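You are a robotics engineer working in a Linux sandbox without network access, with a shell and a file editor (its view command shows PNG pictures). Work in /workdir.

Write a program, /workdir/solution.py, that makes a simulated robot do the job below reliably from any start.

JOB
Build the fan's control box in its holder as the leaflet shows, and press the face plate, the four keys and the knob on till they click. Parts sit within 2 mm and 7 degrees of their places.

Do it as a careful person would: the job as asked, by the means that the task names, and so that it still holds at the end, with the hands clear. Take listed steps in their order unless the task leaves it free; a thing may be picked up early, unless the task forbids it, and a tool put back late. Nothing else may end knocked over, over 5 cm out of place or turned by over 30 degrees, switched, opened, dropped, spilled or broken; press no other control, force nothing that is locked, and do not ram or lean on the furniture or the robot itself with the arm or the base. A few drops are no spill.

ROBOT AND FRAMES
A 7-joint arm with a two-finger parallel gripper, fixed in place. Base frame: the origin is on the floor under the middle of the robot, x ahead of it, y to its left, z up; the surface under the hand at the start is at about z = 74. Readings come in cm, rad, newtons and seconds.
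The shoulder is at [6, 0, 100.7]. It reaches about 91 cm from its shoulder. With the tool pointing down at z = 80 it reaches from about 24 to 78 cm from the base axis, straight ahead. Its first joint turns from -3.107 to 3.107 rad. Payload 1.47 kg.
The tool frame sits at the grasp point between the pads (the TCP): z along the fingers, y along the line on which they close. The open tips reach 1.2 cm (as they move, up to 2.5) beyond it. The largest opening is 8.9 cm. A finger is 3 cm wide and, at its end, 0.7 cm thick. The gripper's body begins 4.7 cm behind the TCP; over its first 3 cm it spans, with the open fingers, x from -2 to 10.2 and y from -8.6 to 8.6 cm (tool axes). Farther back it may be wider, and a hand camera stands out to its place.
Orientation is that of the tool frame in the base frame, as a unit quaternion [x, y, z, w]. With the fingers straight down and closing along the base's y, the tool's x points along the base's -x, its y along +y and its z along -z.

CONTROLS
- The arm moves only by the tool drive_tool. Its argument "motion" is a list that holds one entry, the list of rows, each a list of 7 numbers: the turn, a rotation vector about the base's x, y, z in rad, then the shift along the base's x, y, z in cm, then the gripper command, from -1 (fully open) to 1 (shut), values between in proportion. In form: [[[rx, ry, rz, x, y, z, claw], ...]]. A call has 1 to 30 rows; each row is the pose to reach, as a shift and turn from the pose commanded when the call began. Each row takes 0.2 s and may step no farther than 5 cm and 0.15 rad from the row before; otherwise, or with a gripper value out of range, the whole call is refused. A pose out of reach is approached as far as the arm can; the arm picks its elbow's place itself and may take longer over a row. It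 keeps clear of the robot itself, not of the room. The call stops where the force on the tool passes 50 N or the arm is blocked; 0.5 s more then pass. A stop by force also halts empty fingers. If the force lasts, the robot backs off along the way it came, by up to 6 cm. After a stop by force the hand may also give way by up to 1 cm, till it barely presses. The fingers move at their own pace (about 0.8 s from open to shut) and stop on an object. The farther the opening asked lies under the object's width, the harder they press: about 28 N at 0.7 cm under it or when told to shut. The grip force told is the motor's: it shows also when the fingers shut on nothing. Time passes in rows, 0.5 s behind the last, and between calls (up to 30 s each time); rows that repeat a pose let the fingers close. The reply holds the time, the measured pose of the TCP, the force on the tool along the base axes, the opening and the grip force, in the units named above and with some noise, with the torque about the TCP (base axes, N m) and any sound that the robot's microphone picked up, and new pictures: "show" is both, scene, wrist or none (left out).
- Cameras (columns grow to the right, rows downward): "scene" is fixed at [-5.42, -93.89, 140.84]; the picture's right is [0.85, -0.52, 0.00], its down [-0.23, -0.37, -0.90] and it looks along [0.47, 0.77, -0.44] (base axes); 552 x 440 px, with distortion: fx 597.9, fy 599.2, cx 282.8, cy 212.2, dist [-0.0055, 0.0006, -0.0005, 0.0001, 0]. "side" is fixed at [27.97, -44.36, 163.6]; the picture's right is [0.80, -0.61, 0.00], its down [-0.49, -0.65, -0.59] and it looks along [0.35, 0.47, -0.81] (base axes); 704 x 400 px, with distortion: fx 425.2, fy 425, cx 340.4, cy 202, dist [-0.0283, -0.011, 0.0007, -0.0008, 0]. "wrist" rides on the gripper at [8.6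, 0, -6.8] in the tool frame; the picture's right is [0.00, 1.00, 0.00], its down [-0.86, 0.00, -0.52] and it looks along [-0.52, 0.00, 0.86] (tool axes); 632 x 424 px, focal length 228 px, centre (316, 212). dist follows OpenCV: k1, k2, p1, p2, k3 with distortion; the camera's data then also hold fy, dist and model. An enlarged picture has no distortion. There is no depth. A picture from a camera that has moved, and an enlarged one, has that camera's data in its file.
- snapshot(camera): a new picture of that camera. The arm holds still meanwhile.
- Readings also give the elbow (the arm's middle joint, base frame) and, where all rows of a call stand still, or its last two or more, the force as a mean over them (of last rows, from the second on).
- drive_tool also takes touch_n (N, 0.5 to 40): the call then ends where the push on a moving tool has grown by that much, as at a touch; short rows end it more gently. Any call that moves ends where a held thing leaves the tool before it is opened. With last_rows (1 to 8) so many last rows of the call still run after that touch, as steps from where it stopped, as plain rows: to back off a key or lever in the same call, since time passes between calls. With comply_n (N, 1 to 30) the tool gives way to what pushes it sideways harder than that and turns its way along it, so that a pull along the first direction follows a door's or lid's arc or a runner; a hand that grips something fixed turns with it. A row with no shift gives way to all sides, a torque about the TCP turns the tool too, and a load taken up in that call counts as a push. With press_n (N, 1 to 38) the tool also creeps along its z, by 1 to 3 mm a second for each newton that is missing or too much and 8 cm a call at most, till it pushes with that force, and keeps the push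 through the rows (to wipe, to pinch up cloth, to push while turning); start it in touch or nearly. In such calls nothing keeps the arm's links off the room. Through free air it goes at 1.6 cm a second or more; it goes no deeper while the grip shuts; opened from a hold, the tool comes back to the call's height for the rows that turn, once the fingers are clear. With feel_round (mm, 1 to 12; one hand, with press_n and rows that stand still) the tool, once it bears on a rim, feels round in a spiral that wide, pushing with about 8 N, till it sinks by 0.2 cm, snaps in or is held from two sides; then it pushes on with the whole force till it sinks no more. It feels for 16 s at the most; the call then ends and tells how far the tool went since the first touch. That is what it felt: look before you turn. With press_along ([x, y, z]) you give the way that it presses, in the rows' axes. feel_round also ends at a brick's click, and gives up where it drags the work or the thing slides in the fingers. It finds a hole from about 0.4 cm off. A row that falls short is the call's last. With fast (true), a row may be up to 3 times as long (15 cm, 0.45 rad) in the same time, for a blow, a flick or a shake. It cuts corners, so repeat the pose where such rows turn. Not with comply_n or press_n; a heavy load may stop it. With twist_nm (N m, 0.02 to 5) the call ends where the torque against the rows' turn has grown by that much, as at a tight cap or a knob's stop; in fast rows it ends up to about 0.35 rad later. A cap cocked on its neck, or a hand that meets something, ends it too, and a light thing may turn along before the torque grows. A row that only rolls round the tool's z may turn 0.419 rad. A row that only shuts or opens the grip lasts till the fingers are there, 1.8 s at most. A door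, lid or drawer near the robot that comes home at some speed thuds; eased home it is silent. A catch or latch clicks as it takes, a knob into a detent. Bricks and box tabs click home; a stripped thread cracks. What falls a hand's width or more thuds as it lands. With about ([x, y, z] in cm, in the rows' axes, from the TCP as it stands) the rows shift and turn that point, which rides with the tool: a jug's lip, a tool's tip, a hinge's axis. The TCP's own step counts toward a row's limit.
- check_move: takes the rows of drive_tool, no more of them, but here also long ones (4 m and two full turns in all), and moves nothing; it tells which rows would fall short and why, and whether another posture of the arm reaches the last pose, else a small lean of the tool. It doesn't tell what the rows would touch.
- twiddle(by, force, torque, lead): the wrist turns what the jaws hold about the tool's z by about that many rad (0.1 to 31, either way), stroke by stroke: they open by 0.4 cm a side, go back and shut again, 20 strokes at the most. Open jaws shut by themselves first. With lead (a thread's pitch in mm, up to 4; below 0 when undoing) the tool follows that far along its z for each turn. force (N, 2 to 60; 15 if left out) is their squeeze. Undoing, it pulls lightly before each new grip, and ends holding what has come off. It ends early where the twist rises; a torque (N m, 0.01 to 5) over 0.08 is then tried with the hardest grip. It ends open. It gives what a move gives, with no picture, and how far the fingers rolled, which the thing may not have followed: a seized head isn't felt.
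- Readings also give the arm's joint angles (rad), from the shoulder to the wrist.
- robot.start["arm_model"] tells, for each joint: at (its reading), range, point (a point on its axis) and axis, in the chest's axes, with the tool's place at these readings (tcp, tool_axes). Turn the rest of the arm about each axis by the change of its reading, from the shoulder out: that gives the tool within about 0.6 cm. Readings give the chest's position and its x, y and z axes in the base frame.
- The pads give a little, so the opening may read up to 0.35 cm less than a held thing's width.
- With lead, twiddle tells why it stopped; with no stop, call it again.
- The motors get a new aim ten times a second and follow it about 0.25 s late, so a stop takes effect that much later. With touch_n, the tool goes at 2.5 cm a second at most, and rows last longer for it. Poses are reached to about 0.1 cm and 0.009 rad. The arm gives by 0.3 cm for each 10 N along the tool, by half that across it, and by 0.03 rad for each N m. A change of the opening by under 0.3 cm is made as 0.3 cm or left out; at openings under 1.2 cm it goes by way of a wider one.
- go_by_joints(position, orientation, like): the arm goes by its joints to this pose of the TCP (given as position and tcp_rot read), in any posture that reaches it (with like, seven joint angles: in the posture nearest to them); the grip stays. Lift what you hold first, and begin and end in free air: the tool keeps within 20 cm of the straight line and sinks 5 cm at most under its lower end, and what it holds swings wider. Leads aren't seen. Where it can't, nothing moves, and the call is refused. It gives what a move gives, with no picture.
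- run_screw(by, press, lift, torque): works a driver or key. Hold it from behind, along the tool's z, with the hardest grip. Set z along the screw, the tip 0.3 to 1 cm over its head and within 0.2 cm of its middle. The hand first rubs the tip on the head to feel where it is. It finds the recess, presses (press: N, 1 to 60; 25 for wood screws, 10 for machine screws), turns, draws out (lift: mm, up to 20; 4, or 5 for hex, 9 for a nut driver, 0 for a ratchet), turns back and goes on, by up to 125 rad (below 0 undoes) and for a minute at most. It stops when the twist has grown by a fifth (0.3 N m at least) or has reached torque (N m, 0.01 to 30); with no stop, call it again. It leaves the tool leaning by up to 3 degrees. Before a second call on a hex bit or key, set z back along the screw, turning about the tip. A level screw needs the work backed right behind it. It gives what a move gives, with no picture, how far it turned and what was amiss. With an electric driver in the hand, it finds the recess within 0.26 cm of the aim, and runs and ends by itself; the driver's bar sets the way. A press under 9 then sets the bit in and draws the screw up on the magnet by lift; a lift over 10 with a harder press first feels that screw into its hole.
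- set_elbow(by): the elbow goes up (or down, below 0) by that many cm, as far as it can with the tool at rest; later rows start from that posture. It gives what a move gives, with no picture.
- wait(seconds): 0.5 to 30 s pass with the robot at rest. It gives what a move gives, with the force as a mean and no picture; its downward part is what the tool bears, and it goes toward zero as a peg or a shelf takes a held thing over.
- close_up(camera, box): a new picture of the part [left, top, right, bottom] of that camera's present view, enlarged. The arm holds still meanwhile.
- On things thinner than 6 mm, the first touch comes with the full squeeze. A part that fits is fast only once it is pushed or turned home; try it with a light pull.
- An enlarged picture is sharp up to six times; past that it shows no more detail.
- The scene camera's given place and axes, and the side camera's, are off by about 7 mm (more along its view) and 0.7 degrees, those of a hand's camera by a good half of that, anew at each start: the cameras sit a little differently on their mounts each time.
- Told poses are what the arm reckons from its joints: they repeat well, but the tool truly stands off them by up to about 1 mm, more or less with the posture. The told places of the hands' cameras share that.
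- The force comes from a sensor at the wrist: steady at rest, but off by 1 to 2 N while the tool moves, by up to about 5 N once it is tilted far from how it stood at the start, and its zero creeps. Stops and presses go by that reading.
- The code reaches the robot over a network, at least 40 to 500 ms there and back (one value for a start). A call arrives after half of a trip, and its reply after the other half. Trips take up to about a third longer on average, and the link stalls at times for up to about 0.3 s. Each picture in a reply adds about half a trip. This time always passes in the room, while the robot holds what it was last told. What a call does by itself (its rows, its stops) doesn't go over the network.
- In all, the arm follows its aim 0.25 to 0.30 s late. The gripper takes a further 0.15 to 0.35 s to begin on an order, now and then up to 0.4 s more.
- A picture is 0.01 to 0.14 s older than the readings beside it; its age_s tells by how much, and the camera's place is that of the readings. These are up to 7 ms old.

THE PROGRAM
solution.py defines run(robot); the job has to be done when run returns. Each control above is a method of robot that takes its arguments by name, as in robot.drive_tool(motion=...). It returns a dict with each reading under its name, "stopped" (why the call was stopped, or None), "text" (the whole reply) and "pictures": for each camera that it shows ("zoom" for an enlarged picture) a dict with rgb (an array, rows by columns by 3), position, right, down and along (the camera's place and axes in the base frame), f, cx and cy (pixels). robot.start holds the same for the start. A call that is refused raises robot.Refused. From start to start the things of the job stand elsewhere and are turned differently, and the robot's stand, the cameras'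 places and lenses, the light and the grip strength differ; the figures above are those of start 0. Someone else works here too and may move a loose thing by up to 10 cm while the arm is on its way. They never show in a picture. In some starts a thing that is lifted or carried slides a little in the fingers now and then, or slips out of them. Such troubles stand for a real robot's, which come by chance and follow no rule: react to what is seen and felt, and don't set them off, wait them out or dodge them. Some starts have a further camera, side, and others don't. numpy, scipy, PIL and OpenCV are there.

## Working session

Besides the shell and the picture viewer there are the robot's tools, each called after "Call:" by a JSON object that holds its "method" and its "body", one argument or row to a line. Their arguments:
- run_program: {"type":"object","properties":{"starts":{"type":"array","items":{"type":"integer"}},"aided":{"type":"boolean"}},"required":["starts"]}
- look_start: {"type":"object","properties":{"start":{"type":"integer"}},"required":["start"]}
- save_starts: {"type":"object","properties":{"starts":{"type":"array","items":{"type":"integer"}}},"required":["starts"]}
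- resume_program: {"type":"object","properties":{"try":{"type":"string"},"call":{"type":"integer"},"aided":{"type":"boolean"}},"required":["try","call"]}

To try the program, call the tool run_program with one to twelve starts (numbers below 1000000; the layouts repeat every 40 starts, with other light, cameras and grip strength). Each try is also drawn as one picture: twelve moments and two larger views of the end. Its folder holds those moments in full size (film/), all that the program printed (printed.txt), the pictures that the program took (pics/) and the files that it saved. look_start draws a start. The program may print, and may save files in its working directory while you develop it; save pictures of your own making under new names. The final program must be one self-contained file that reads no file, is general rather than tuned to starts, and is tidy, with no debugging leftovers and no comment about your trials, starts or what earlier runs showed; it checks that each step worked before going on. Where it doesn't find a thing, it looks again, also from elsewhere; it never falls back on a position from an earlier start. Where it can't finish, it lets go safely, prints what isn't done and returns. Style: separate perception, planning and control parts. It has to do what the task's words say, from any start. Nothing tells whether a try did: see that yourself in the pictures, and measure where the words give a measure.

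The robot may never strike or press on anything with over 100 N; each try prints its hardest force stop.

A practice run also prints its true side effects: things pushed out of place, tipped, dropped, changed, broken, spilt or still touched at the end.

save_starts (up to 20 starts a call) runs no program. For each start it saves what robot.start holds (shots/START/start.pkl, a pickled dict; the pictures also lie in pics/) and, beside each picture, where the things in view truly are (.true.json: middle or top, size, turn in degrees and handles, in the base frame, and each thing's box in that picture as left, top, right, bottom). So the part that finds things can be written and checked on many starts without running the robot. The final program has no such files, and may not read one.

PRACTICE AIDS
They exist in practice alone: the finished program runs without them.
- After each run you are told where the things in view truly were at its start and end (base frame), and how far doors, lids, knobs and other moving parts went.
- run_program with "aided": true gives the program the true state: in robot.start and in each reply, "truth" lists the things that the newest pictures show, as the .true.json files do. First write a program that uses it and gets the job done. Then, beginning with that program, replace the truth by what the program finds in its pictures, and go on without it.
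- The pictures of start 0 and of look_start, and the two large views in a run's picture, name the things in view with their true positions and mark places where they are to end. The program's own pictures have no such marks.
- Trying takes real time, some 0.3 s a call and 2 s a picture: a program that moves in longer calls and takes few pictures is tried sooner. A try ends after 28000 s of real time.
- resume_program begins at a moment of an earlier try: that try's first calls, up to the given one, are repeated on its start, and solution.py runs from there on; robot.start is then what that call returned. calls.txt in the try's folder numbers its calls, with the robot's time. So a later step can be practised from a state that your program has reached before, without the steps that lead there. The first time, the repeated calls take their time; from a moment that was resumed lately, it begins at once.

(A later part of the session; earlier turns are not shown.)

```bash
cd /workdir; cat src/40_planning.py
```

```text
# ======================================================================================
# Planning
# ======================================================================================

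SHOULDER = np.array([6.0, 0.0, 100.7])
CRUISE = 6.5        # height over the table of the lowest point of hand and load on their way
RAKE_GAP = 4.4
FIXTURES = ('leaflet', 'holder', 'contact rack', 'spare rack', 'block')


class Stuck(Exception):
    """Something can't be done."""


class Setback(Exception):
    """Something went wrong that another try may mend."""


def bearing(point):
    return np.arctan2(point[1] - SHOULDER[1], point[0] - SHOULDER[0])


def outward(point):
    return np.array([np.cos(bearing(point)), np.sin(bearing(point)), 0])


def lean_and_roll(pose):
    """A tool pose's lean (a level rotation vector) and its turn about the vertical.

    The roll is counted so that it passes no stop of the wrist: half a turn more than the tool's
    bearing has the camera on the side away from the robot."""
    axis = np.cross(-UP, pose[:3, 2])
    size = np.linalg.norm(axis)
    lean = axis / max(size, 1e-9) * np.arctan2(size, -pose[2, 2])
    middle = bearing(pose[:3, 3]) + np.pi
    return lean, middle + wrap(yaw_of(turn(*-lean) @ pose @ inv(TOOL_DOWN)) - middle)


def wrist_twist(pose):
    """How far the wrist is turned from the middle of its range."""
    return abs(lean_and_roll(pose)[1] - bearing(pose[:3, 3]) - np.pi)


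def reachable(pose, twist=140 * DEG):
    flange = pose[:3, 3] - 24.7 * pose[:3, 2] - SHOULDER
    across = flange - (flange @ pose[:3, 2]) * pose[:3, 2]
    wrist = flange - 7.6 * across / np.linalg.norm(across)
    return np.linalg.norm(wrist) < 64.0 and np.hypot(*flange[:2]) > 20 and wrist_twist(pose) <= twist


def lifted(pose, height):
    """A tool pose raised by that much, as nearly straight up as can be without moving across the fingers."""
    way = UP - pose[2, 1] * pose[:3, 1]
    return shift(*(way * height / way[2])) @ pose


def between(start, end, step, turn_step=0.13):
    """Tool poses from start (left out) to end, at most step apart."""
    (lean0, roll0), (lean1, roll1) = lean_and_roll(start), lean_and_roll(end)
    way = end[:3, 3] - start[:3, 3]
    angle = abs(roll1 - roll0) + np.linalg.norm(lean1 - lean0)
    count = int(np.ceil(max(np.linalg.norm(way) / step, angle / turn_step, 1e-6)))
    return [shift(*(start[:3, 3] + t * way)) @ turn(*(lean0 + t * (lean1 - lean0)))
            @ turn(z=roll0 + t * (roll1 - roll0)) @ TOOL_DOWN for t in np.arange(1, count + 1) / count]


class Scene:
    """What is known to stand on the table."""

    def __init__(self, table_z):
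        self.table_z = table_z
        self.top = None     # the survey's map of the table top
        self.things = []

    def the(self, kind):
        return next(thing for thing in self.things if thing.kind == kind)

    def standing(self, *but):
        return [thing for thing in self.things if thing.pose is not None and thing not in but]

    def loose(self):
        return [thing for thing in self.things if thing.kind not in FIXTURES and not thing.built_in]

    def supposing(self, thing, pose):
        """A scene and a thing like these, but with the thing elsewhere."""
        scene, moved = copy.copy(self), replace(thing, pose=pose)
        scene.things = [moved if other is thing else other for other in self.things]
        return scene, moved

    def rest_heights(self, thing):
        """The heights at which a loose thing's underside may rest."""
        raised = {'bar': SHAPES['block'].size[2], 'contact': RACK_FLOOR, 'rail': RACK_FLOOR}
        return [self.table_z] + ([self.table_z + raised[thing.kind]] if thing.kind in raised else [])

    def touching(self, thing):
        """The things that are near enough for this one to lean on."""
        outline = apply(thing.pose, thing.shape.skin(0.5))
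        return [other for other in self.standing(thing) if other.kind != 'leaflet'
                and other.shape.distance(apply(inv(other.pose), outline)).min() < 1.2]

    def ledges(self, thing):
        """The heights of the table and of the tops of things near this one, up to four of them."""
        tops = [apply(other.pose, corners(*bound))[:, 2].max() for other in self.touching(thing)
                for bound in other.shape.bounds]
        heights = [self.table_z]
        for top in sorted(tops):
            if top > heights[-1] + 0.35:
                heights.append(top)
        return heights[:5]

    def possible(self, thing, pose):
        """Whether a loose thing can be there without sinking into the table or into another thing."""
        core = apply(pose, thing.shape.skin(0.4, 0.25))
        solid = [other for other in self.standing(thing) if other.exact
                 and not (other.kind == 'contact rack' and thing.kind in RACKED)]
        return core[:, 2].min() > self.table_z and all(other.shape.distance(apply(inv(other.pose), core)).min() > 0
                                                       for other in solid)

    def hiding(self, thing, *but):
        """Shapes and poses of the things that may hide some of this one."""
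        return [(other.shape, other.pose) for other in self.standing(thing, *but) if other.kind != 'leaflet'
                and np.linalg.norm(other.centre - thing.centre) < 6 + (other.shape.size[0] + thing.shape.size[0]) / 2]

    def clearance(self, points, *but):
        """The room between the points and the things, up to 2 cm; roughly known ones get a wider berth."""
        room = 2.0
        for thing in self.standing(*but):
            berth = 0.0 if thing.exact else 0.5
            local = apply(inv(thing.pose), points)
            local = local[((local > thing.shape.low - room - berth) & (local < thing.shape.high + room + berth)).all(1)]
            if len(local):
                room = min(room, thing.shape.distance(local).min() - berth)
        return room

    def hand_room(self, pose, gap, *but):
        points = apply(pose, hand_shape(round(gap, 1)).body)
        return -1.0 if points[:, 2].min() < self.table_z else self.clearance(points, *but)


def plan_route(scene, start, end, bulk, load=None):
    """Poses that lead from start to end: up, across (round the leaflet if need be) and down.

    bulk holds points of the hand and its load in the tool frame."""
    def raised(pose, extra=0.0):
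        lack = scene.table_z + CRUISE + extra - apply(pose, bulk)[:, 2].min()
        return shift(z=max(lack, 0)) @ pose

    def drawn_in(pose, by):
        return shift(*(-by * outward(pose[:3, 3]))) @ pose

    def free(route):
        for a, b in zip(route, route[1:]):
            for pose in between(a, b, 3.0, turn_step=0.25)[:-1]:
                points = apply(pose, bulk)
                if not reachable(pose, np.pi) or points[:, 2].min() < scene.table_z + CRUISE - 1.2:
                    return False
                if scene.clearance(points, load) < 0.3:
                    return False
        return True

    for extra in (0, 2, 5, 9):
        first, last = raised(start, extra), raised(end, extra)
        for by_first, by_last in ((0, 0), (0, 10), (10, 0), (10, 10), (20, 20), (-8, -8)):
            route = [first, drawn_in(first, by_first), drawn_in(last, by_last), last]
            if free(route):
                return route + [end]
    raise Setback('no free way was found for the hand')


def camera_pose(eye, roll, lean):
    """The tool pose that has the camera at eye, leaning so that the camera looks more downward."""
    pose = turn(z=roll) @ TOOL_DOWN @ turn(y=lean)
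    return shift(*(eye - apply(pose, CAMERA_IN_TOOL[:3, 3]))) @ pose


def overlook(scene, radius, angle, height):
    """The tool pose that has the camera look straight down from a place given round the shoulder."""
    eye = np.r_[SHOULDER[:2] + radius * np.array([np.cos(angle), np.sin(angle)]), scene.table_z + height]
    return camera_pose(eye, angle + np.pi, 31 * DEG)


def home(pose):
    """A tool pose on the same bearing, high over the near side of the table."""
    angle = np.clip(bearing(pose[:3, 3]), -0.7, 0.7)
    return place(*(SHOULDER[:2] + 40 * np.array([np.cos(angle), np.sin(angle)])), 100, angle + np.pi) @ TOOL_DOWN


def in_sight(tool, point, lowest):
    """Whether the camera has the point well in its picture, which ends at that slope towards the fingers."""
    right, down, along = apply(inv(tool @ CAMERA_IN_TOOL), point)
    return -0.62 * along < down < lowest * along and abs(right) < 0.8 * along


def plan_look(scene, point, eyes, gap):
    """A tool pose from which the camera sees the point past the fingers, from the first of the eyes that will do."""
    for eye, lean, twist in product(eyes, (12, 25, 38, 52), (0, -45, 45, -90, 90)):
        pose = camera_pose(eye, bearing(point) + np.pi + twist * DEG, lean * DEG)
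        if in_sight(pose, point, 0.15) and reachable(pose) and scene.hand_room(pose, gap) > 1.0:
            return pose
    raise Setback('no place was found to look from')


def plan_look_over(scene, thing, goal, gap):
    """Two tool poses, turned as for a grasp, to see the thing from: well above it, and just short of it."""
    tips, top = apply(goal, hand_shape(round(gap, 1)).body)[:, 2].min(), thing.corners[:, 2].max()
    high = shift(z=max(scene.table_z + CRUISE, top + 2) - tips) @ goal
    ahead = (apply(inv(goal), thing.corners)[:, 0].max() - 1.5) * goal[:3, 0]
    offset = (goal[:3, 3] + ahead - apply(high, CAMERA_IN_TOOL[:3, 3])) * (1, 1, 0)
    choices = [shift(*(share * offset)) @ high for share in (1, 0.7, 0.4, -0.5)]
    first = next((pose for pose in choices if in_sight(pose, goal[:3, 3] + ahead, 0.6) and reachable(pose)
                  and scene.hand_room(pose, gap) > 0.5), high)
    return first, lifted(goal, top + 0.6 - tips)


@dataclass
class Step:
    """One part's way into the box."""
    kind: str
    tint: str
    base: str           # the thing that it is lined up with
    seat: np.ndarray    # its place, in the frame of that thing
    entry: float        # how far above its place it first meets something
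    grips: list         # (turn of the hand, x, y, height of the finger tips) in the seated part's frame
    snaps: bool = False


def leaflet_steps():
    """The steps as the leaflet shows them."""
    def across(offsets, tips):
        return [(yaw, x, 0, tips) for x in offsets for yaw in (0, np.pi)]

    steps = [Step('case', 'cream', 'holder', shift(z=HOLDER_FLOOR), 0.8, across((0, 1.5, -1.5, 3, -3), 0.92))]
    steps += [Step('stem', 'black', 'case', shift(x, 0, CASE_FLOOR), 1.2, [(0, 0, 0, 2.3)]) for x in STEM_X]
    steps += [Step('bar', 'steel', 'case', shift(-3, 0, CASE_TOP), 2.8, across((0, 1.2, -1.2, 2.4, -2.4), 0.04))]
    steps += [Step('contact', 'orange', 'case', shift(x, CONTACT_Y, CASE_FLOOR), 0.9, [(-np.pi / 2, 0, -1.15, 1.4)])
              for x in STEM_X[:3]]
    steps += [Step('rail', 'yellow', 'case', shift(-3, RAIL_Y, CASE_FLOOR), 0.6, [(0, 5.1, 0, 1.7), (np.pi, -5.1, 0, 1.7)]),
              Step('timer', 'metal', 'case', shift(TIMER_X, 0, CASE_FLOOR), 0.7, across((0,), 1.35)),
              Step('lamp', 'orange', 'case', shift(LAMP_X, 0, CASE_FLOOR), 1.0, across((0.45,), 2.4)),
              Step('plate', 'grey', 'case', shift(z=CASE_TOP), 2.9, across((0, 1.5, -1.5, 3, -3), 0.4), True)]
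    steps += [Step('key', tint, 'plate', shift(x, 0, 2.05), 0.75, [(0, -0.4, 0, 0.55)], True)
              for tint, x in zip(('blue', 'yellow', 'white', 'red'), STEM_X)]
    return steps + [Step('knob', 'black', 'plate', shift(TIMER_X, 0, 1.85), 1.05, across((0,), 0.4), True)]


@dataclass
class Grasp:
    tool: np.ndarray            # the tool's pose in the part's frame
    width: float
    opening: float
    seat_turn: float = 0.0      # by how much the part's frame is turned once it is seated
    up: tuple = (0, 0, 1)       # the direction of its own that is to be up if it is set down
    flush: bool = True          # whether the pads lie flat on it


def width_across(thing, yaw):
    if thing.symmetry == 0:
        return thing.shape.size[0]
    return abs(np.sin(yaw)) * thing.shape.size[0] + abs(np.cos(yaw)) * thing.shape.size[1]


def like_turns(thing):
    """The turns about its z that leave a part as it was."""
    return np.arange(0, 2 * np.pi - 0.01, thing.symmetry or 15 * DEG)


def widest_opening(scene, thing, pose, width):
    """An opening with which the fingers get round the thing, and the room that they have then."""
    for spare in (1.4, 0.7):
        room = scene.hand_room(pose, width + spare, thing)
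        if room > 0.25:
            break
    return width + spare, room


def plan_grasp(scene, thing, step):
    """The best grasp that suits both where the thing stands and its seat, or None."""
    if tilt_of(thing.pose) > 30 * DEG:
        return None
    seat = scene.the(step.base).pose @ step.seat
    options = []
    for rank, (yaw, x, y, tips) in enumerate(step.grips):
        width = width_across(thing, yaw)
        tool = shift(x, y, tips + tip_reach(width)) @ turn(z=yaw) @ TOOL_DOWN
        if not reachable(seat @ tool):
            continue
        for like in like_turns(thing):
            pose = thing.pose @ turn(z=like) @ tool
            if reachable(pose) and reachable(shift(z=CRUISE) @ pose):
                opening, room = widest_opening(scene, thing, pose, width)
                if room > 0.1:
                    merit = min(room, 0.8) + 0.3 * (opening - width) - 0.03 * rank - 0.1 * wrist_twist(pose)
                    options.append((merit, Grasp(turn(z=like) @ tool, width, opening, -like)))
    return max(options, key=lambda option: option[0], default=(0, None))[1]


def turns_left(thing, up):
    """How many quarter turns between the fingers it takes to right a part that has this direction up."""
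    if up[2] > 0.7 or up[2] < -0.7 and thing.kind in REVERSIBLE:
        return 0
    return 1 if abs(up[2]) < 0.7 and extent(thing, unit(np.cross(up, UP))) < WIDEST - 1.5 else 2


def extent(thing, way):
    """A part's size along a direction of its own."""
    size = thing.shape.size
    return np.abs(way) @ size if thing.symmetry else np.hypot(*way[:2]) * size[0] + abs(way[2]) * size[2]


def closings(thing):
    """Directions of its own along which the fingers may close on a part, and by how much they are off flush."""
    up = thing.pose[2, :3]
    if thing.symmetry == 0:
        ways = [turn(z=angle)[:3, 0] for angle in np.arange(12) * 15 * DEG]
        return [(way, 0.0) for way in ways if abs(way @ up) < 0.3]
    found = []
    for axis in np.eye(3):
        if abs(axis @ up) < 0.8:
            level = unit(axis - (axis @ up) * up)
            ways = [turn(*(up * askew * DEG))[:3, :3] @ level for askew in (0, 15, -15, 30, -30)]
            found += [(way, np.arccos(way @ axis)) for way in ways[:1 if thing.radius > 3 else 5] if way @ axis < 0.995]
            found += [(axis, 0.0)]
    return [(way, askew) for way, askew in found if extent(thing, way) < WIDEST - 1.5]


def pad_contacts(thing, way):
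    """Points in a part's middle plane that pads closing along a direction of its own would press on."""
    axis = np.abs(way).argmax()
    widest = [bound for bound in thing.shape.bounds
              if bound[0][axis] < thing.shape.low[axis] + 0.1 or bound[1][axis] > thing.shape.high[axis] - 0.1]
    low, high = np.min(widest, (0, 1)), np.max(widest, (0, 1))
    free = (np.arange(3) != axis) if thing.symmetry else UP
    lines = [np.linspace(a + 0.03, b - 0.03, 7 + int(b - a)) if spread else [(a + b) / 2]
             for a, b, spread in zip(low, high, free)]
    return np.stack(np.meshgrid(*lines), -1).reshape(-1, 3)


def pinches(thing, way, lean):
    """Tool poses in a part's frame that close along a way with the hand leaning so, and how deep each bites."""
    down = unit((thing.pose[2, :3] @ way) * way - thing.pose[2, :3])
    tool = np.eye(4)
    tool[:3, :3] = np.column_stack([np.cross(way, down), way, down]) @ turn(y=lean)[:3, :3]
    width = round(extent(thing, way), 1)
    tips = tip_reach(width) * tool[:3, 2]
    across = np.cross(way, down)
    reach = extent(thing, across) / 2 + 1.5
    lifts = [lift for lift in (0.04, 0.3, 0.6, 1, 1.5, 2, 3, 5, 7, 10, 15) if lift < np.ptp(thing.corners[:, 2])]
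    stations, lifts = (grid.ravel() for grid in np.meshgrid(np.linspace(-reach, reach, 15 + int(2 * reach)), lifts))
    origins = thing.shape.middle - tips + stations[:, None] * across
    lowest = apply(thing.pose, origins)[:, 2] + (hand_shape(width).body @ (thing.pose @ tool)[2, :3]).min()
    origins += ((thing.shape.bottom(thing.pose) + lifts - lowest) / (thing.pose[2, :3] @ down))[:, None] * down
    points = (pad_contacts(thing, way) - (origins + tips)[:, None]) @ tool[:3, :3]
    bites = np.minimum(1.47 - np.abs(points[..., 0]), np.minimum(-0.13 - points[..., 2], 3.2 + points[..., 2])).max(1)
    return tool, origins[bites > 0.1], bites[bites > 0.1]


def grasp_options(thing, turns):
    """Rated grasps with which a part can be set down again with so many quarter turns left to do."""
    shape, now = thing.shape, thing.pose[2, :3]
    options = []
    for (axis, askew), sign, lean in product(closings(thing), (1, -1), np.arange(-35, 61, 5) * DEG):
        way, width = sign * axis, extent(thing, axis)
        tool, origins, bites = pinches(thing, way, lean)
        first = X if abs(way[2]) > 0.5 else UP
        ups = [now] if askew else [first, -first, np.cross(way, first), np.cross(first, way)]
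        for up in ups:
            last_lean = np.arctan2(up @ tool[:3, 0], -up @ tool[:3, 2])
            if not len(bites) or turns_left(thing, up) != turns or not -36 * DEG < last_lean < 61 * DEG:
                continue
            lowest = (origins - shape.middle) @ up + (hand_shape(round(width, 1)).body @ (up @ tool[:3, :3])).min()
            off_middle = np.abs((origins + 1.5 * tool[:3, 2] - shape.middle) @ tool[:3, 0])
            merits = (2 * np.minimum(bites, 0.6) - 0.15 * np.maximum(off_middle, 0.8) - 2.5 * askew - abs(way @ now)
                      - abs(lean) * (1.0 if lean > 0 else 2.2) - 0.5 * abs(last_lean))
            clear = np.flatnonzero(lowest + extent(thing, up) / 2 > 0.03)
            ranked = clear[np.argsort(-merits[clear])]
            for k in ranked[np.unique(np.round(np.geomspace(1, len(ranked), 10)).astype(int)) - 1] if len(ranked) else []:
                grasp = Grasp(shift(*origins[k]) @ tool, width, 0, up=up, flush=not askew)
                options.append((merits[k] - 0.1 * wrist_twist(thing.pose @ grasp.tool), grasp))
    return [grasp for _, grasp in sorted(options, key=lambda option: -option[0])]


def plan_any_grasp(scene, thing, turns):
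    """The best grasp that will do to move the thing and leave it so many quarter turns from upright, or None."""
    tight = None
    for grasp in grasp_options(thing, turns):
        pose = thing.pose @ grasp.tool
        if reachable(pose) and reachable(shift(z=CRUISE) @ pose):
            grasp.opening, room = widest_opening(scene, thing, pose, grasp.width)
            if room > 0.1 and thing.shape.distance(apply(grasp.tool, hand_shape(round(grasp.opening, 1)).body)).min() > 0:
                if room > 0.3:
                    return grasp
                tight = tight or grasp
    return tight


def plan_set_down(scene, thing, hold, grasp, near):
    """Poses for a thing held so on free table, well within reach and nearest to a point first."""
    spots = [SHOULDER[:2] + radius * np.array([np.cos(angle), np.sin(angle)])
             for radius in range(39, 64, 3) for angle in np.arange(-36, 50, 4) * DEG]
    outline = thing.shape.skin(1.0)
    for spot in sorted(spots, key=lambda spot: np.linalg.norm(spot - near[:2])):
        poses = [thing.shape.laid(grasp.up, spot, scene.table_z, yaw) for yaw in np.arange(12) * 30 * DEG]
        for pose in sorted(poses, key=lambda pose: wrist_twist(pose @ inv(hold)))[:7]:
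            around = np.concatenate([apply(pose, outline) + (x, y, 0) for x in (-2, 2) for y in (-2, 2)])
            tool = shift(z=0.3) @ pose @ inv(hold)
            if (scene.top[Survey.cells(around)].all() and scene.clearance(around, thing) > 1.0 and reachable(tool)
                    and reachable(shift(z=CRUISE) @ tool) and scene.hand_room(tool, grasp.opening, thing) > 1.0):
                yield pose


def plan_rake(scene, thing):
    """For a long part out of reach: tool poses that set the fingers behind it and draw it nearer, or None."""
    away = unit(np.cross(UP, thing.pose[:3, 0]))
    away *= np.sign(away @ (thing.centre - SHOULDER))
    behind = np.r_[thing.centre[:2], scene.table_z + 0.15] + away * (np.ptp(thing.corners @ away) / 2 + 0.5)
    turns = turns_left(thing, face_of(thing.pose))
    outline = apply(thing.pose, thing.shape.skin(1.0))
    way = 0
    while way < 8 and scene.clearance(outline - (way + 1) * away, thing) > 0.3:
        way += 1
        if plan_any_grasp(*scene.supposing(thing, shift(*((1 - way) * away)) @ thing.pose), turns):
            break
    for lean in np.array([15, 25, 35, 45]) * DEG:
        corner = shift(*(behind + away * np.ptp(thing.corners[:, 2]) * np.tan(lean)))
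        pose = (corner @ turn(z=np.arctan2(away[1], away[0]) + np.pi) @ TOOL_DOWN @ turn(y=lean)
                @ shift(1.6, 0, -tip_reach(RAKE_GAP)))
        if way and reachable(pose) and scene.hand_room(pose, RAKE_GAP, thing) > 0.2:
            return pose, shift(*(-(way + 0.5) * away)) @ pose
    return None
```

```bash
cd /workdir; cat src/60_job.py
```

```text
# ======================================================================================
# The job
# ======================================================================================

TABLE_Z = 74.0      # about; the close views of the holder correct it
NARROW = 0.6        # the opening with which the fingers hide least


class Worker:
    """Gets the hand about among the things on the table."""

    def __init__(self, robot):
        self.arm = Arm(robot)
        self.eyes = Eyes(robot, self.arm)
        self.scene = Scene(TABLE_Z)
        self.load = None        # the thing in the hand
        self.hold = None        # its pose in the tool frame

    def follow_route(self, goal):
        bulk = hand_shape(round(self.arm.gap, 1)).body[::3]
        if self.load:
            bulk = np.concatenate([bulk, apply(self.hold, self.load.shape.corners)])
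        *way, _ = plan_route(self.scene, self.arm.pose, goal, bulk, self.load)
        if not self.arm.move(*way, step=2.5 if self.load else 3.8):
            raise Setback('the arm was stopped on its way')
        if way[-1][2, 3] - goal[2, 3] > 0.01 and self.arm.feel_to(goal, 5, 0.5):
            self.arm.move(way[-1])
            raise Setback('something is in the way')

    def unwind(self):
        with suppress(FellShort):
            self.follow_route(home(self.arm.pose))
        self.arm.unwind(home(self.arm.pose))

    def travel(self, goal):
        """Takes the hand over everything to the goal.  The last leg, downward, is by feel."""
        if self.arm.wound and not self.load:
            self.unwind()
        try:
            self.follow_route(goal)
        except FellShort:
            self.unwind()
            self.follow_route(goal)


class Finder(Worker):
    """Finds the things on the table, and finds them again when they have moved."""

    def __init__(self, robot):
        super().__init__(robot)
        self.table = None       # the table's colour

    def overview(self):
        """Wide pictures of the whole table."""
        views = []
        way = 1 if self.arm.pose[1, 3] < 0 else -1
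        for radius, bearings in ((42, (-42, -10, 22, 54)), (68, (52, 30, 8, -14, -36))):
            for angle in np.array(bearings[::way]) * DEG:
                self.travel(overlook(self.scene, radius, angle, 28))
                views.append(self.eyes.wide())
        return views

    def views_round(self, point):
        """Wide pictures of the table round a point."""
        views = []
        for aside in (-9, 0, 9):
            radius = np.clip(np.linalg.norm((point - SHOULDER)[:2]) - abs(aside) / 2, 40, 68)
            self.travel(overlook(self.scene, radius, bearing(point) + aside / radius, 24))
            views.append(self.eyes.wide())
        return views

    def calibrate(self, guess):
        """Finds the holder exactly, and with it how the camera sits and how high the table is."""
        holder = Thing('holder', 'wood')
        views, poses = [], []
        spot = guess[:3, 3]
        for twist, lean, height, back in ((0, 12, 24, 0), (-90, 12, 24, 0), (0, 0, 18, -8), (90, 12, 24, 0),
                                          (0, 35, 25, 7)):
            eye = spot + height * UP - back * outward(spot)
            self.travel(camera_pose(eye, bearing(spot) + np.pi + twist * DEG, lean * DEG))
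            view = self.eyes.zoom(apply(guess, holder.shape.corners), 2.0)
            fit = sight_holder(view, guess)
            if fit.support > 0.7:
                views.append(view)
                poses.append(fit.pose)
        if len(views) < 3:
            return None
        fingers = []
        for gap in (4.4, NARROW):
            self.arm.open_to(gap)
            fingers.append(self.eyes.zoom(apply(self.arm.pose, corners((-1.6, -3.6, -1.5), (1.6, 3.6, 2.5)))))
        mount, fit = calibrate(views, poses, fingers)
        if fit.support < 0.65:
            return None
        pose = fit.pose
        self.eyes.mount, self.scene.table_z = mount, pose[2, 3]
        if pose[:3, 1] @ outward(spot) < 0:
            pose = pose @ turn(z=np.pi)
        holder.pose, holder.exact = pose, True
        return holder

    def look_at(self, thing, margin, eyes=None):
        """An enlarged picture of the place where the thing should be, by default from straight above."""
        spot = thing.centre
        above = np.r_[spot[:2], self.scene.table_z + 18.5 + 0.6 * thing.radius]
        eyes = eyes or [above - back * outward(spot) for back in (0, 4, 8, 14)]
        self.travel(plan_look(self.scene, spot, eyes, self.arm.gap))
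        return self.eyes.zoom(thing.corners, margin)

    def second_look(self, thing, first, fits):
        """Decides between the fits to a first picture by a picture from aside; the thing may lean on others."""
        lengthwise = thing.pose[:3, np.argmax(thing.shape.size * (np.abs(thing.pose[2, :3]) < 0.5))]
        asides = [7 * np.cross(UP, way) * side for way in (lengthwise, outward(thing.centre)) for side in (1, -1)]
        views = [first, self.look_at(thing, 1.5, [first.camera[:3, 3] + aside for aside in asides])]
        others, ledges = self.scene.hiding(thing), self.scene.ledges(thing)
        rated = []
        for fit in fits:
            level = refine(thing.shape, fit.pose, views, LEVEL, others, 0.2)
            rated.append((level.strength + 0.06, level))
            if level.strength < 0.85:
                rated += [(lean.strength, lean) for lean in recognise_leaning(thing, fit.pose, views, others, ledges)]
        rated = [(merit, fit) for merit, fit in rated if self.scene.possible(thing, fit.pose)]
        return max(rated, key=lambda entry: entry[0], default=(0, None))[1]

    def inspect(self, thing, guess, span=1.0, fallen=False):
        """Takes a close look for the thing at a rough place.  Tells whether it is there."""
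        shape = thing.shape
        thing.pose, thing.exact, thing.racked = guess, False, False
        try:
            view = self.look_at(thing, span + 0.7 + fallen)
            fits = []
            for face in [UP, *TUMBLES.get(thing.kind, [])] if fallen else [UP]:
                heights = self.scene.rest_heights(thing) if face is UP else [self.scene.table_z]
                guesses = [pose for height in heights
                           for pose in turned_guesses(thing, shape.laid(face, thing.centre, height, yaw_of(guess)))]
                fits.append(recognise(thing, guesses, view, self.scene.hiding(thing), span))
            fits = [fit for fit in fits if fit.strength > 0.25 and colour_fits(thing, fit.pose, view, self.table)]
            fits.sort(key=lambda fit: -fit.strength)
            if fits:
                fit, thing.pose = fits[0], fits[0].pose
                if fallen or fit.support < (0.78 if self.scene.touching(thing) else 0.65):
                    fit = self.second_look(thing, view, fits[:3])
                if fit and fit.support > 0.5 and fit.strength > 0.5 and self.scene.possible(thing, fit.pose):
                    thing.pose, thing.exact = fit.pose, True
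        finally:
            thing.pose = thing.pose if thing.exact else None
        return thing.exact

    def find(self, thing, survey, guesses, **options):
        for guess in guesses:
            with suppress(Setback):
                if self.inspect(thing, guess, **options):
                    survey.claim(thing.shape, thing.pose)
                    return True
        return False

    def find_racks(self, survey):
        """Finds the two racks, and the contacts and the rail that stand in one of them."""
        rack, spare = Thing('contact rack', 'rack'), Thing('spare rack', 'rack')
        places = [pose for _, pose in survey.patches('rack', 1.3, 19, 2.8, 2)]
        metal = survey.layer('orange', 2.0) + survey.layer('yellow', 2.0)
        places.sort(key=lambda pose: -metal[survey.footprint(rack.shape, pose, 0)].mean())
        for thing, guess in zip((rack, spare), places):
            self.scene.things.append(thing)
            if not self.inspect(thing, guess, 1.5):
                thing.pose = guess
            survey.claim(thing.shape, thing.pose, 0.6)
        if rack.pose is None:
            raise Stuck('the rack of the contacts was not found')
        copper = survey.layer('orange', 2.0) - survey.layer('yellow', 2.0)
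        if (copper * apply(inv(rack.pose), survey.grid)[..., 0])[survey.footprint(rack.shape, rack.pose, 0)].sum() > 0:
            rack.pose = rack.pose @ turn(z=np.pi)
        for kind, tint, x in [('contact', 'orange', x) for x in RACK_CONTACT_X] + [('rail', 'yellow', RACK_RAIL_X)]:
            self.scene.things.append(Thing(kind, tint, rack.pose @ shift(x, 0, RACK_FLOOR), exact=True, racked=True))

    def take_stock(self, parts):
        """Finds the leaflet, the holder, the racks and the parts."""
        self.arm.unwind(home(self.arm.pose))
        self.arm.open_to(NARROW)
        views = self.overview()
        self.table = table_colour(views)
        survey = Survey(views, self.table, self.scene.table_z)
        leaflet = Thing('leaflet', 'paper', survey.leaflet())
        self.scene.things.append(leaflet)
        holder = next(filter(None, map(self.calibrate, survey.candidates(Thing('holder', 'wood')))), None)
        if holder is None:
            raise Stuck('the holder was not found')
        self.scene.things.append(holder)
        for view in views:
            view.mount = self.eyes.mount
        leaflet.pose = Survey(views, self.table, self.scene.table_z).leaflet()
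        survey = Survey(views, self.table, self.scene.table_z, leaflet.pose)
        self.scene.top = survey.top
        survey.claim(holder.shape, holder.pose, 0.0)
        self.find_racks(survey)
        for thing in sorted(parts, key=lambda thing: -np.prod(thing.shape.size[:2])):
            self.scene.things.append(thing)
            self.find(thing, survey, survey.candidates(thing))
        block, bar = Thing('block', 'wood'), self.scene.the('bar')
        self.scene.things.append(block)
        if bar.exact and bar.shape.bottom(bar.pose) > self.scene.table_z + 0.6:
            block.pose = block.shape.laid(UP, bar.centre, self.scene.table_z, yaw_of(bar.pose))
        else:
            self.find(block, survey, survey.candidates(block))

    def search(self, views, near):
        """Checks the loose things near a point, and looks for those that are missing, in wide pictures."""
        for thing in self.scene.loose():
            if thing.pose is not None and not thing.racked and np.linalg.norm((thing.centre - near)[:2]) < 14 + thing.radius:
                if assess(thing.shape, thing.pose, views, self.scene.hiding(thing)).strength < 0.55:
                    self.inspect(thing, thing.pose)
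        survey = Survey(views, self.table, self.scene.table_z, self.scene.the('leaflet').pose)
        table = survey.free.copy()
        missing = [thing for thing in self.scene.loose() if thing.pose is None]
        for among_others, thing in product((False, True), sorted(missing, key=lambda thing: -thing.radius)):
            if thing.pose is None:
                survey.free = table.copy()
                for other in self.scene.standing():
                    if not among_others or other.tint == thing.tint:
                        survey.claim(other.shape, other.pose, 0.1)
                self.find(thing, survey, survey.fallen(thing, near), span=1.4, fallen=True)


class Handler(Finder):
    """Picks parts up and sets them down."""

    def __init__(self, robot):
        super().__init__(robot)
        self.grasp = None       # how the load is held

    def look_over(self, thing, goal):
        """Two pictures of the thing with the hand turned as for the grasp.  Tells whether it is still there."""
        high, near = plan_look_over(self.scene, thing, goal, self.arm.gap)
        self.travel(high)
        others = self.scene.hiding(thing)
        above = self.eyes.zoom(thing.corners, 0.8)
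        rough = scan(thing.visible, [thing.pose], [above], 0.2 if thing.racked else 0.35, others, 0.05)[0]
        fit = refine(thing.visible, rough, [above], FLAT, others)
        if fit.support < 0.45:
            return False
        thing.pose = fit.pose
        self.travel(near)
        fit = pinpoint(thing, [above, self.eyes.zoom(thing.corners, 0.8)], others, self.scene.rest_heights(thing))
        thing.pose = fit.pose
        return fit.support > 0.4

    def lower_round(self, thing, grasp):
        """Brings the open fingers down round the thing.  Tells whether they got there."""
        goal = thing.pose @ grasp.tool
        self.arm.move(lifted(goal, self.arm.pose[2, 3] - goal[2, 3]))
        shut, opened = (apply(goal, hand_shape(round(gap, 1)).body)[:, 2].min() for gap in (grasp.width, self.arm.gap))
        if shut > self.scene.table_z + 0.12:
            return not self.arm.feel_to(goal, 3) or self.arm.pose[2, 3] < goal[2, 3] + 0.25
        # A flat thing leaves no room for error, so the table is felt for.
        if self.arm.feel_to(lifted(goal, 0.5), 3):
            return False
        if self.arm.feel_to(lifted(goal, -0.6), 2, 0.1):
            self.arm.move(lifted(self.arm.pose, opened - shut + 0.04))
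        return abs(self.arm.pose[2, 3] - goal[2, 3]) < 0.3

    def pick(self, thing, grasp):
        self.arm.open_to(grasp.opening)
        reached = self.look_over(thing, thing.pose @ grasp.tool) and self.lower_round(thing, grasp)
        if reached:
            self.arm.shut()
        if not reached or not 0.6 * thing.shape.size.min() < self.arm.gap < grasp.width + 0.3:
            self.arm.open_to(grasp.opening)
            self.arm.move(lifted(self.arm.pose, 3), step=1.5)
            thing.pose = None
            raise Setback(f'the {thing.name} is not where it was')
        view = self.eyes.zoom(thing.corners, 0.8)
        around = [(shape, inv(view.tool) @ pose) for shape, pose in self.scene.hiding(thing)]
        expected = squared_up(thing, inv(view.tool) @ thing.pose, inv(grasp.tool))
        self.hold = refine(thing.visible, expected, [view.in_hand()], GRIPPED, around).pose
        thing.racked = False
        self.load, self.grasp, self.arm.held = thing, grasp, self.arm.gap
        self.arm.rise(1.2, 0.4)

    def check_hold(self, view):
        """Follows a slide of the load in the fingers."""
        shape = self.load.shape
        hold = follow_slide(shape, self.hold, view).pose
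        if np.abs(apply(hold, shape.corners) - apply(self.hold, shape.corners)).max() > 0.12:
            self.hold = hold

    def release(self, spare):
        self.load.pose = self.load.right_way_up(self.arm.pose @ self.hold)
        self.load = None
        self.arm.open_to(self.arm.gap + spare)

    def set_down(self, near, suits=None):
        """Stands the load on free table near a point, if possible in a pose that suits what comes next."""
        thing, grasp = self.load, self.grasp
        spots = list(islice(plan_set_down(self.scene, thing, self.hold, grasp, near), 20 if suits else 1))
        if not spots:
            raise Stuck(f'there is no room to put the {thing.name} down')
        spot = next((spot for spot in spots if suits and suits(*self.scene.supposing(thing, thing.right_way_up(spot)))),
                    spots[0])
        self.travel(shift(z=2.0) @ spot @ inv(self.hold))
        self.check_hold(self.eyes.zoom(apply(self.arm.pose @ self.hold, thing.shape.corners), 1.5))
        self.arm.move(shift(z=2.0) @ spot @ inv(self.hold))
        self.arm.feel_to(shift(z=-0.8) @ spot @ inv(self.hold), 2, 0.12)
        self.release(1.2)
        thing.pose = resting(thing.pose, thing.shape, [self.scene.table_z])
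        self.arm.move(lifted(self.arm.pose, 3), step=1.0)
        if not grasp.flush:
            self.inspect(thing, thing.pose, fallen=tuple(face_of(spot)) != tuple(UP) or slant_of(spot) > 10 * DEG)

    def rake(self, thing, stroke):
        """Draws a long part nearer with the fingers behind it."""
        self.arm.open_to(RAKE_GAP)
        self.travel(stroke[0])
        self.arm.feel_to(stroke[1], 8, 0.4)
        guess = shift(*(self.arm.pose[:3, 3] - stroke[0][:3, 3])) @ thing.pose
        self.arm.move(shift(*(0.1 * (stroke[0] - stroke[1])[:3, 3])) @ self.arm.pose)
        self.arm.rise(3)
        self.inspect(thing, guess, 1.8, tilt_of(guess) > 30 * DEG)

    def rearrange(self, thing, step):
        """Rights a part, or moves it or what is in its way, so that it can be grasped for its step."""
        now = turns_left(thing, face_of(thing.pose))
        for turns in range(now + 1):
            if grasp := plan_any_grasp(self.scene, thing, turns):
                self.pick(thing, grasp)
                self.set_down(thing.centre, lambda scene, moved: plan_any_grasp(scene, moved, turns - 1) if turns
                              else plan_grasp(scene, moved, step))
                return
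        for other in self.scene.loose():
            if other is thing or other.pose is None or other.racked or np.linalg.norm(other.centre - thing.centre) > 16:
                continue
            grasp = plan_any_grasp(self.scene, other, turns_left(other, face_of(other.pose)))
            if grasp and plan_any_grasp(self.scene.supposing(other, None)[0], thing, now):
                self.pick(other, grasp)
                self.set_down(other.centre + 15 * unit(other.centre - thing.centre))
                return
        if thing.radius < 3 or not (stroke := plan_rake(self.scene, thing)):
            raise Stuck(f'the {thing.name} cannot be grasped where it lies')
        self.rake(thing, stroke)


class Builder(Handler):
    """Puts the parts into the box."""

    def seat(self, step):
        return self.scene.the(step.base).pose @ step.seat

    def sight(self, step):
        """A picture of the load and of its seat, from which its hold is checked."""
        self.load.pose = self.arm.pose @ self.hold
        view = self.eyes.zoom(np.concatenate([self.load.corners, apply(self.seat(step), self.load.shape.corners)]), 2.5)
        self.check_hold(view)
        self.load.pose = self.arm.pose @ self.hold
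        return view

    def locate_base(self, step, view):
        base = self.scene.the(step.base)
        others = [(other.shape, other.pose) for other in self.scene.standing(base) if other.built_in or other is self.load]
        rough = scan(base.shape, [base.pose], [view], 0.25, others, 0.04)[0]
        base.pose = refine(base.shape, rough, [view], FLAT, others, 0.1).pose

    def insert(self, step):
        """Lines the load up over its seat and lets it down into it by feel."""
        thing, across = self.load, self.scene.the(step.base).pose[:3, 1]

        def goal(height):
            return shift(z=height) @ self.seat(step) @ turn(z=self.grasp.seat_turn) @ inv(self.hold)

        high = goal(self.scene.table_z + CRUISE + 0.5 - self.seat(step)[2, 3])
        beyond = across @ (self.arm.pose - high)[:3, 3] > 0 and reachable(shift(*(7 * across)) @ high)
        self.travel(shift(*((7 if beyond else -7) * across)) @ high)
        view = self.sight(step)
        if step.kind == 'plate':    # it will hide the case
            self.locate_base(step, view)
        self.travel(goal(step.entry + 0.6))
        for attempt in range(3):
            view = self.sight(step)
            if step.kind != 'plate' or attempt:
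                self.locate_base(step, view)
            points = apply(self.hold, thing.shape.corners)
            for _ in range(2):
                self.arm.move(goal(step.entry + 0.3))
                if np.abs(apply(self.arm.pose, points) - apply(goal(0), points))[:, :2].max() < 0.07:
                    break
            self.arm.feel_to(goal(-0.35), 6, 0.15)
            if self.arm.pose[2, 3] - goal(0)[2, 3] < (step.entry + 0.2 if step.kind == 'knob' else 0.35):
                self.release(0.6)
                self.arm.rise(step.entry + 3)
                return
            self.arm.move(goal(step.entry + 0.6), step=1.0)
        raise Setback(f'the {thing.name} does not go in')

    def press(self, step, thing):
        """Presses a part with the shut fingers, harder and harder, till it clicks."""
        self.arm.shut()
        spot, yaw = ((-0.6, 2.1), 0) if step.kind == 'plate' else ((0, 0), -np.pi / 2)
        goal = self.seat(step) @ shift(*spot, thing.shape.size[2] + tip_reach(0)) @ turn(z=yaw) @ TOOL_DOWN
        self.travel(shift(z=1.4 if step.kind == 'knob' else 0.8) @ goal)
        heard = self.arm.snaps
        for force in (12, 24, 34, 40):
            # The arm gives outward under a push from below, so the stroke leans inward.
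            self.arm.feel_to(shift(*(-3.2 * (UP + 0.1 * outward(goal[:3, 3])))) @ goal, force, 0.15)
            self.arm.move(shift(z=0.5) @ goal, step=1.5)
            if self.arm.snaps > heard:
                self.arm.rise(3)
                return
        raise Stuck(f'the {thing.name} did not click')

    def in_seat(self, thing, slack):
        """Whether a picture shows the thing where it should be, or up to slack above that."""
        for from_above in (False, True):
            view = self.look_at(thing, 1.5) if from_above else self.eyes.zoom(thing.corners, 1.5)
            if sits_at(thing, view, self.scene.hiding(thing), slack):
                return True
        return False

    def advance(self, step, parts):
        """Does the next thing towards a step.  Tells whether the step is done."""
        thing, grasp = next(((thing, grasp) for thing in parts if (grasp := plan_grasp(self.scene, thing, step))),
                            (parts[0], None))
        if grasp is None:
            self.rearrange(thing, step)
            return False
        self.pick(thing, grasp)
        heard = self.arm.snaps
        try:
            self.insert(step)
        except Slipped:
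            if np.linalg.norm(((self.arm.pose @ self.hold) - self.seat(step))[:2, 3]) > 0.5:
                raise
            self.load = None
        thing.pose = self.seat(step) @ turn(z=grasp.seat_turn)
        loose = step.snaps and self.arm.snaps == heard
        if not self.in_seat(thing, step.entry if loose else 0.0):
            thing.pose = None
            raise Setback(f'the {thing.name} is not in its place')
        thing.built_in = True
        if loose:
            self.press(step, thing)
        return True

    def build_in(self, step):
        """Does one step of the leaflet; after a setback it looks round and tries again."""
        parts = [thing for thing in self.scene.loose() if (thing.kind, thing.tint) == (step.kind, step.tint)]
        upset, trouble = None, 'it took too many tries'
        for _ in range(12):
            try:
                if self.load:
                    self.set_down(self.arm.pose[:3, 3])
                if upset is not None:
                    self.arm.open_to(NARROW)
                    self.search(self.views_round(upset), upset)
                if all(thing.pose is None for thing in parts):
                    self.arm.open_to(NARROW)
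                    self.search(self.overview(), self.seat(step)[:3, 3] if upset is None else upset)
                upset, known = None, [thing for thing in parts if thing.pose is not None]
                if not known:
                    raise Stuck(f'the {parts[0].name} was not found')
                if self.advance(step, known):
                    return
            except Setback as setback:
                upset, trouble = self.arm.pose[:3, 3] if upset is None else upset, str(setback)
                if self.load and not self.arm.held:
                    self.load.pose, self.load = None, None
        raise Stuck(trouble)

    def withdraw(self):
        """Puts down whatever is held and takes the hand away."""
        if self.load:
            self.set_down(self.arm.pose[:3, 3])
        self.follow_route(home(self.arm.pose))


def run(robot):
    builder, steps = Builder(robot), leaflet_steps()
    try:
        builder.take_stock([Thing(step.kind, step.tint) for step in steps if step.kind not in RACKED])
        while steps:
            builder.build_in(steps[0])
            steps.pop(0)
    except (Stuck, Setback, robot.Refused) as trouble:
        print(f'Stopped, as {trouble}.  Not built in:', ', '.join(Thing(step.kind, step.tint).name for step in steps))
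    with suppress(Stuck, Setback, robot.Refused):
        builder.withdraw()
```

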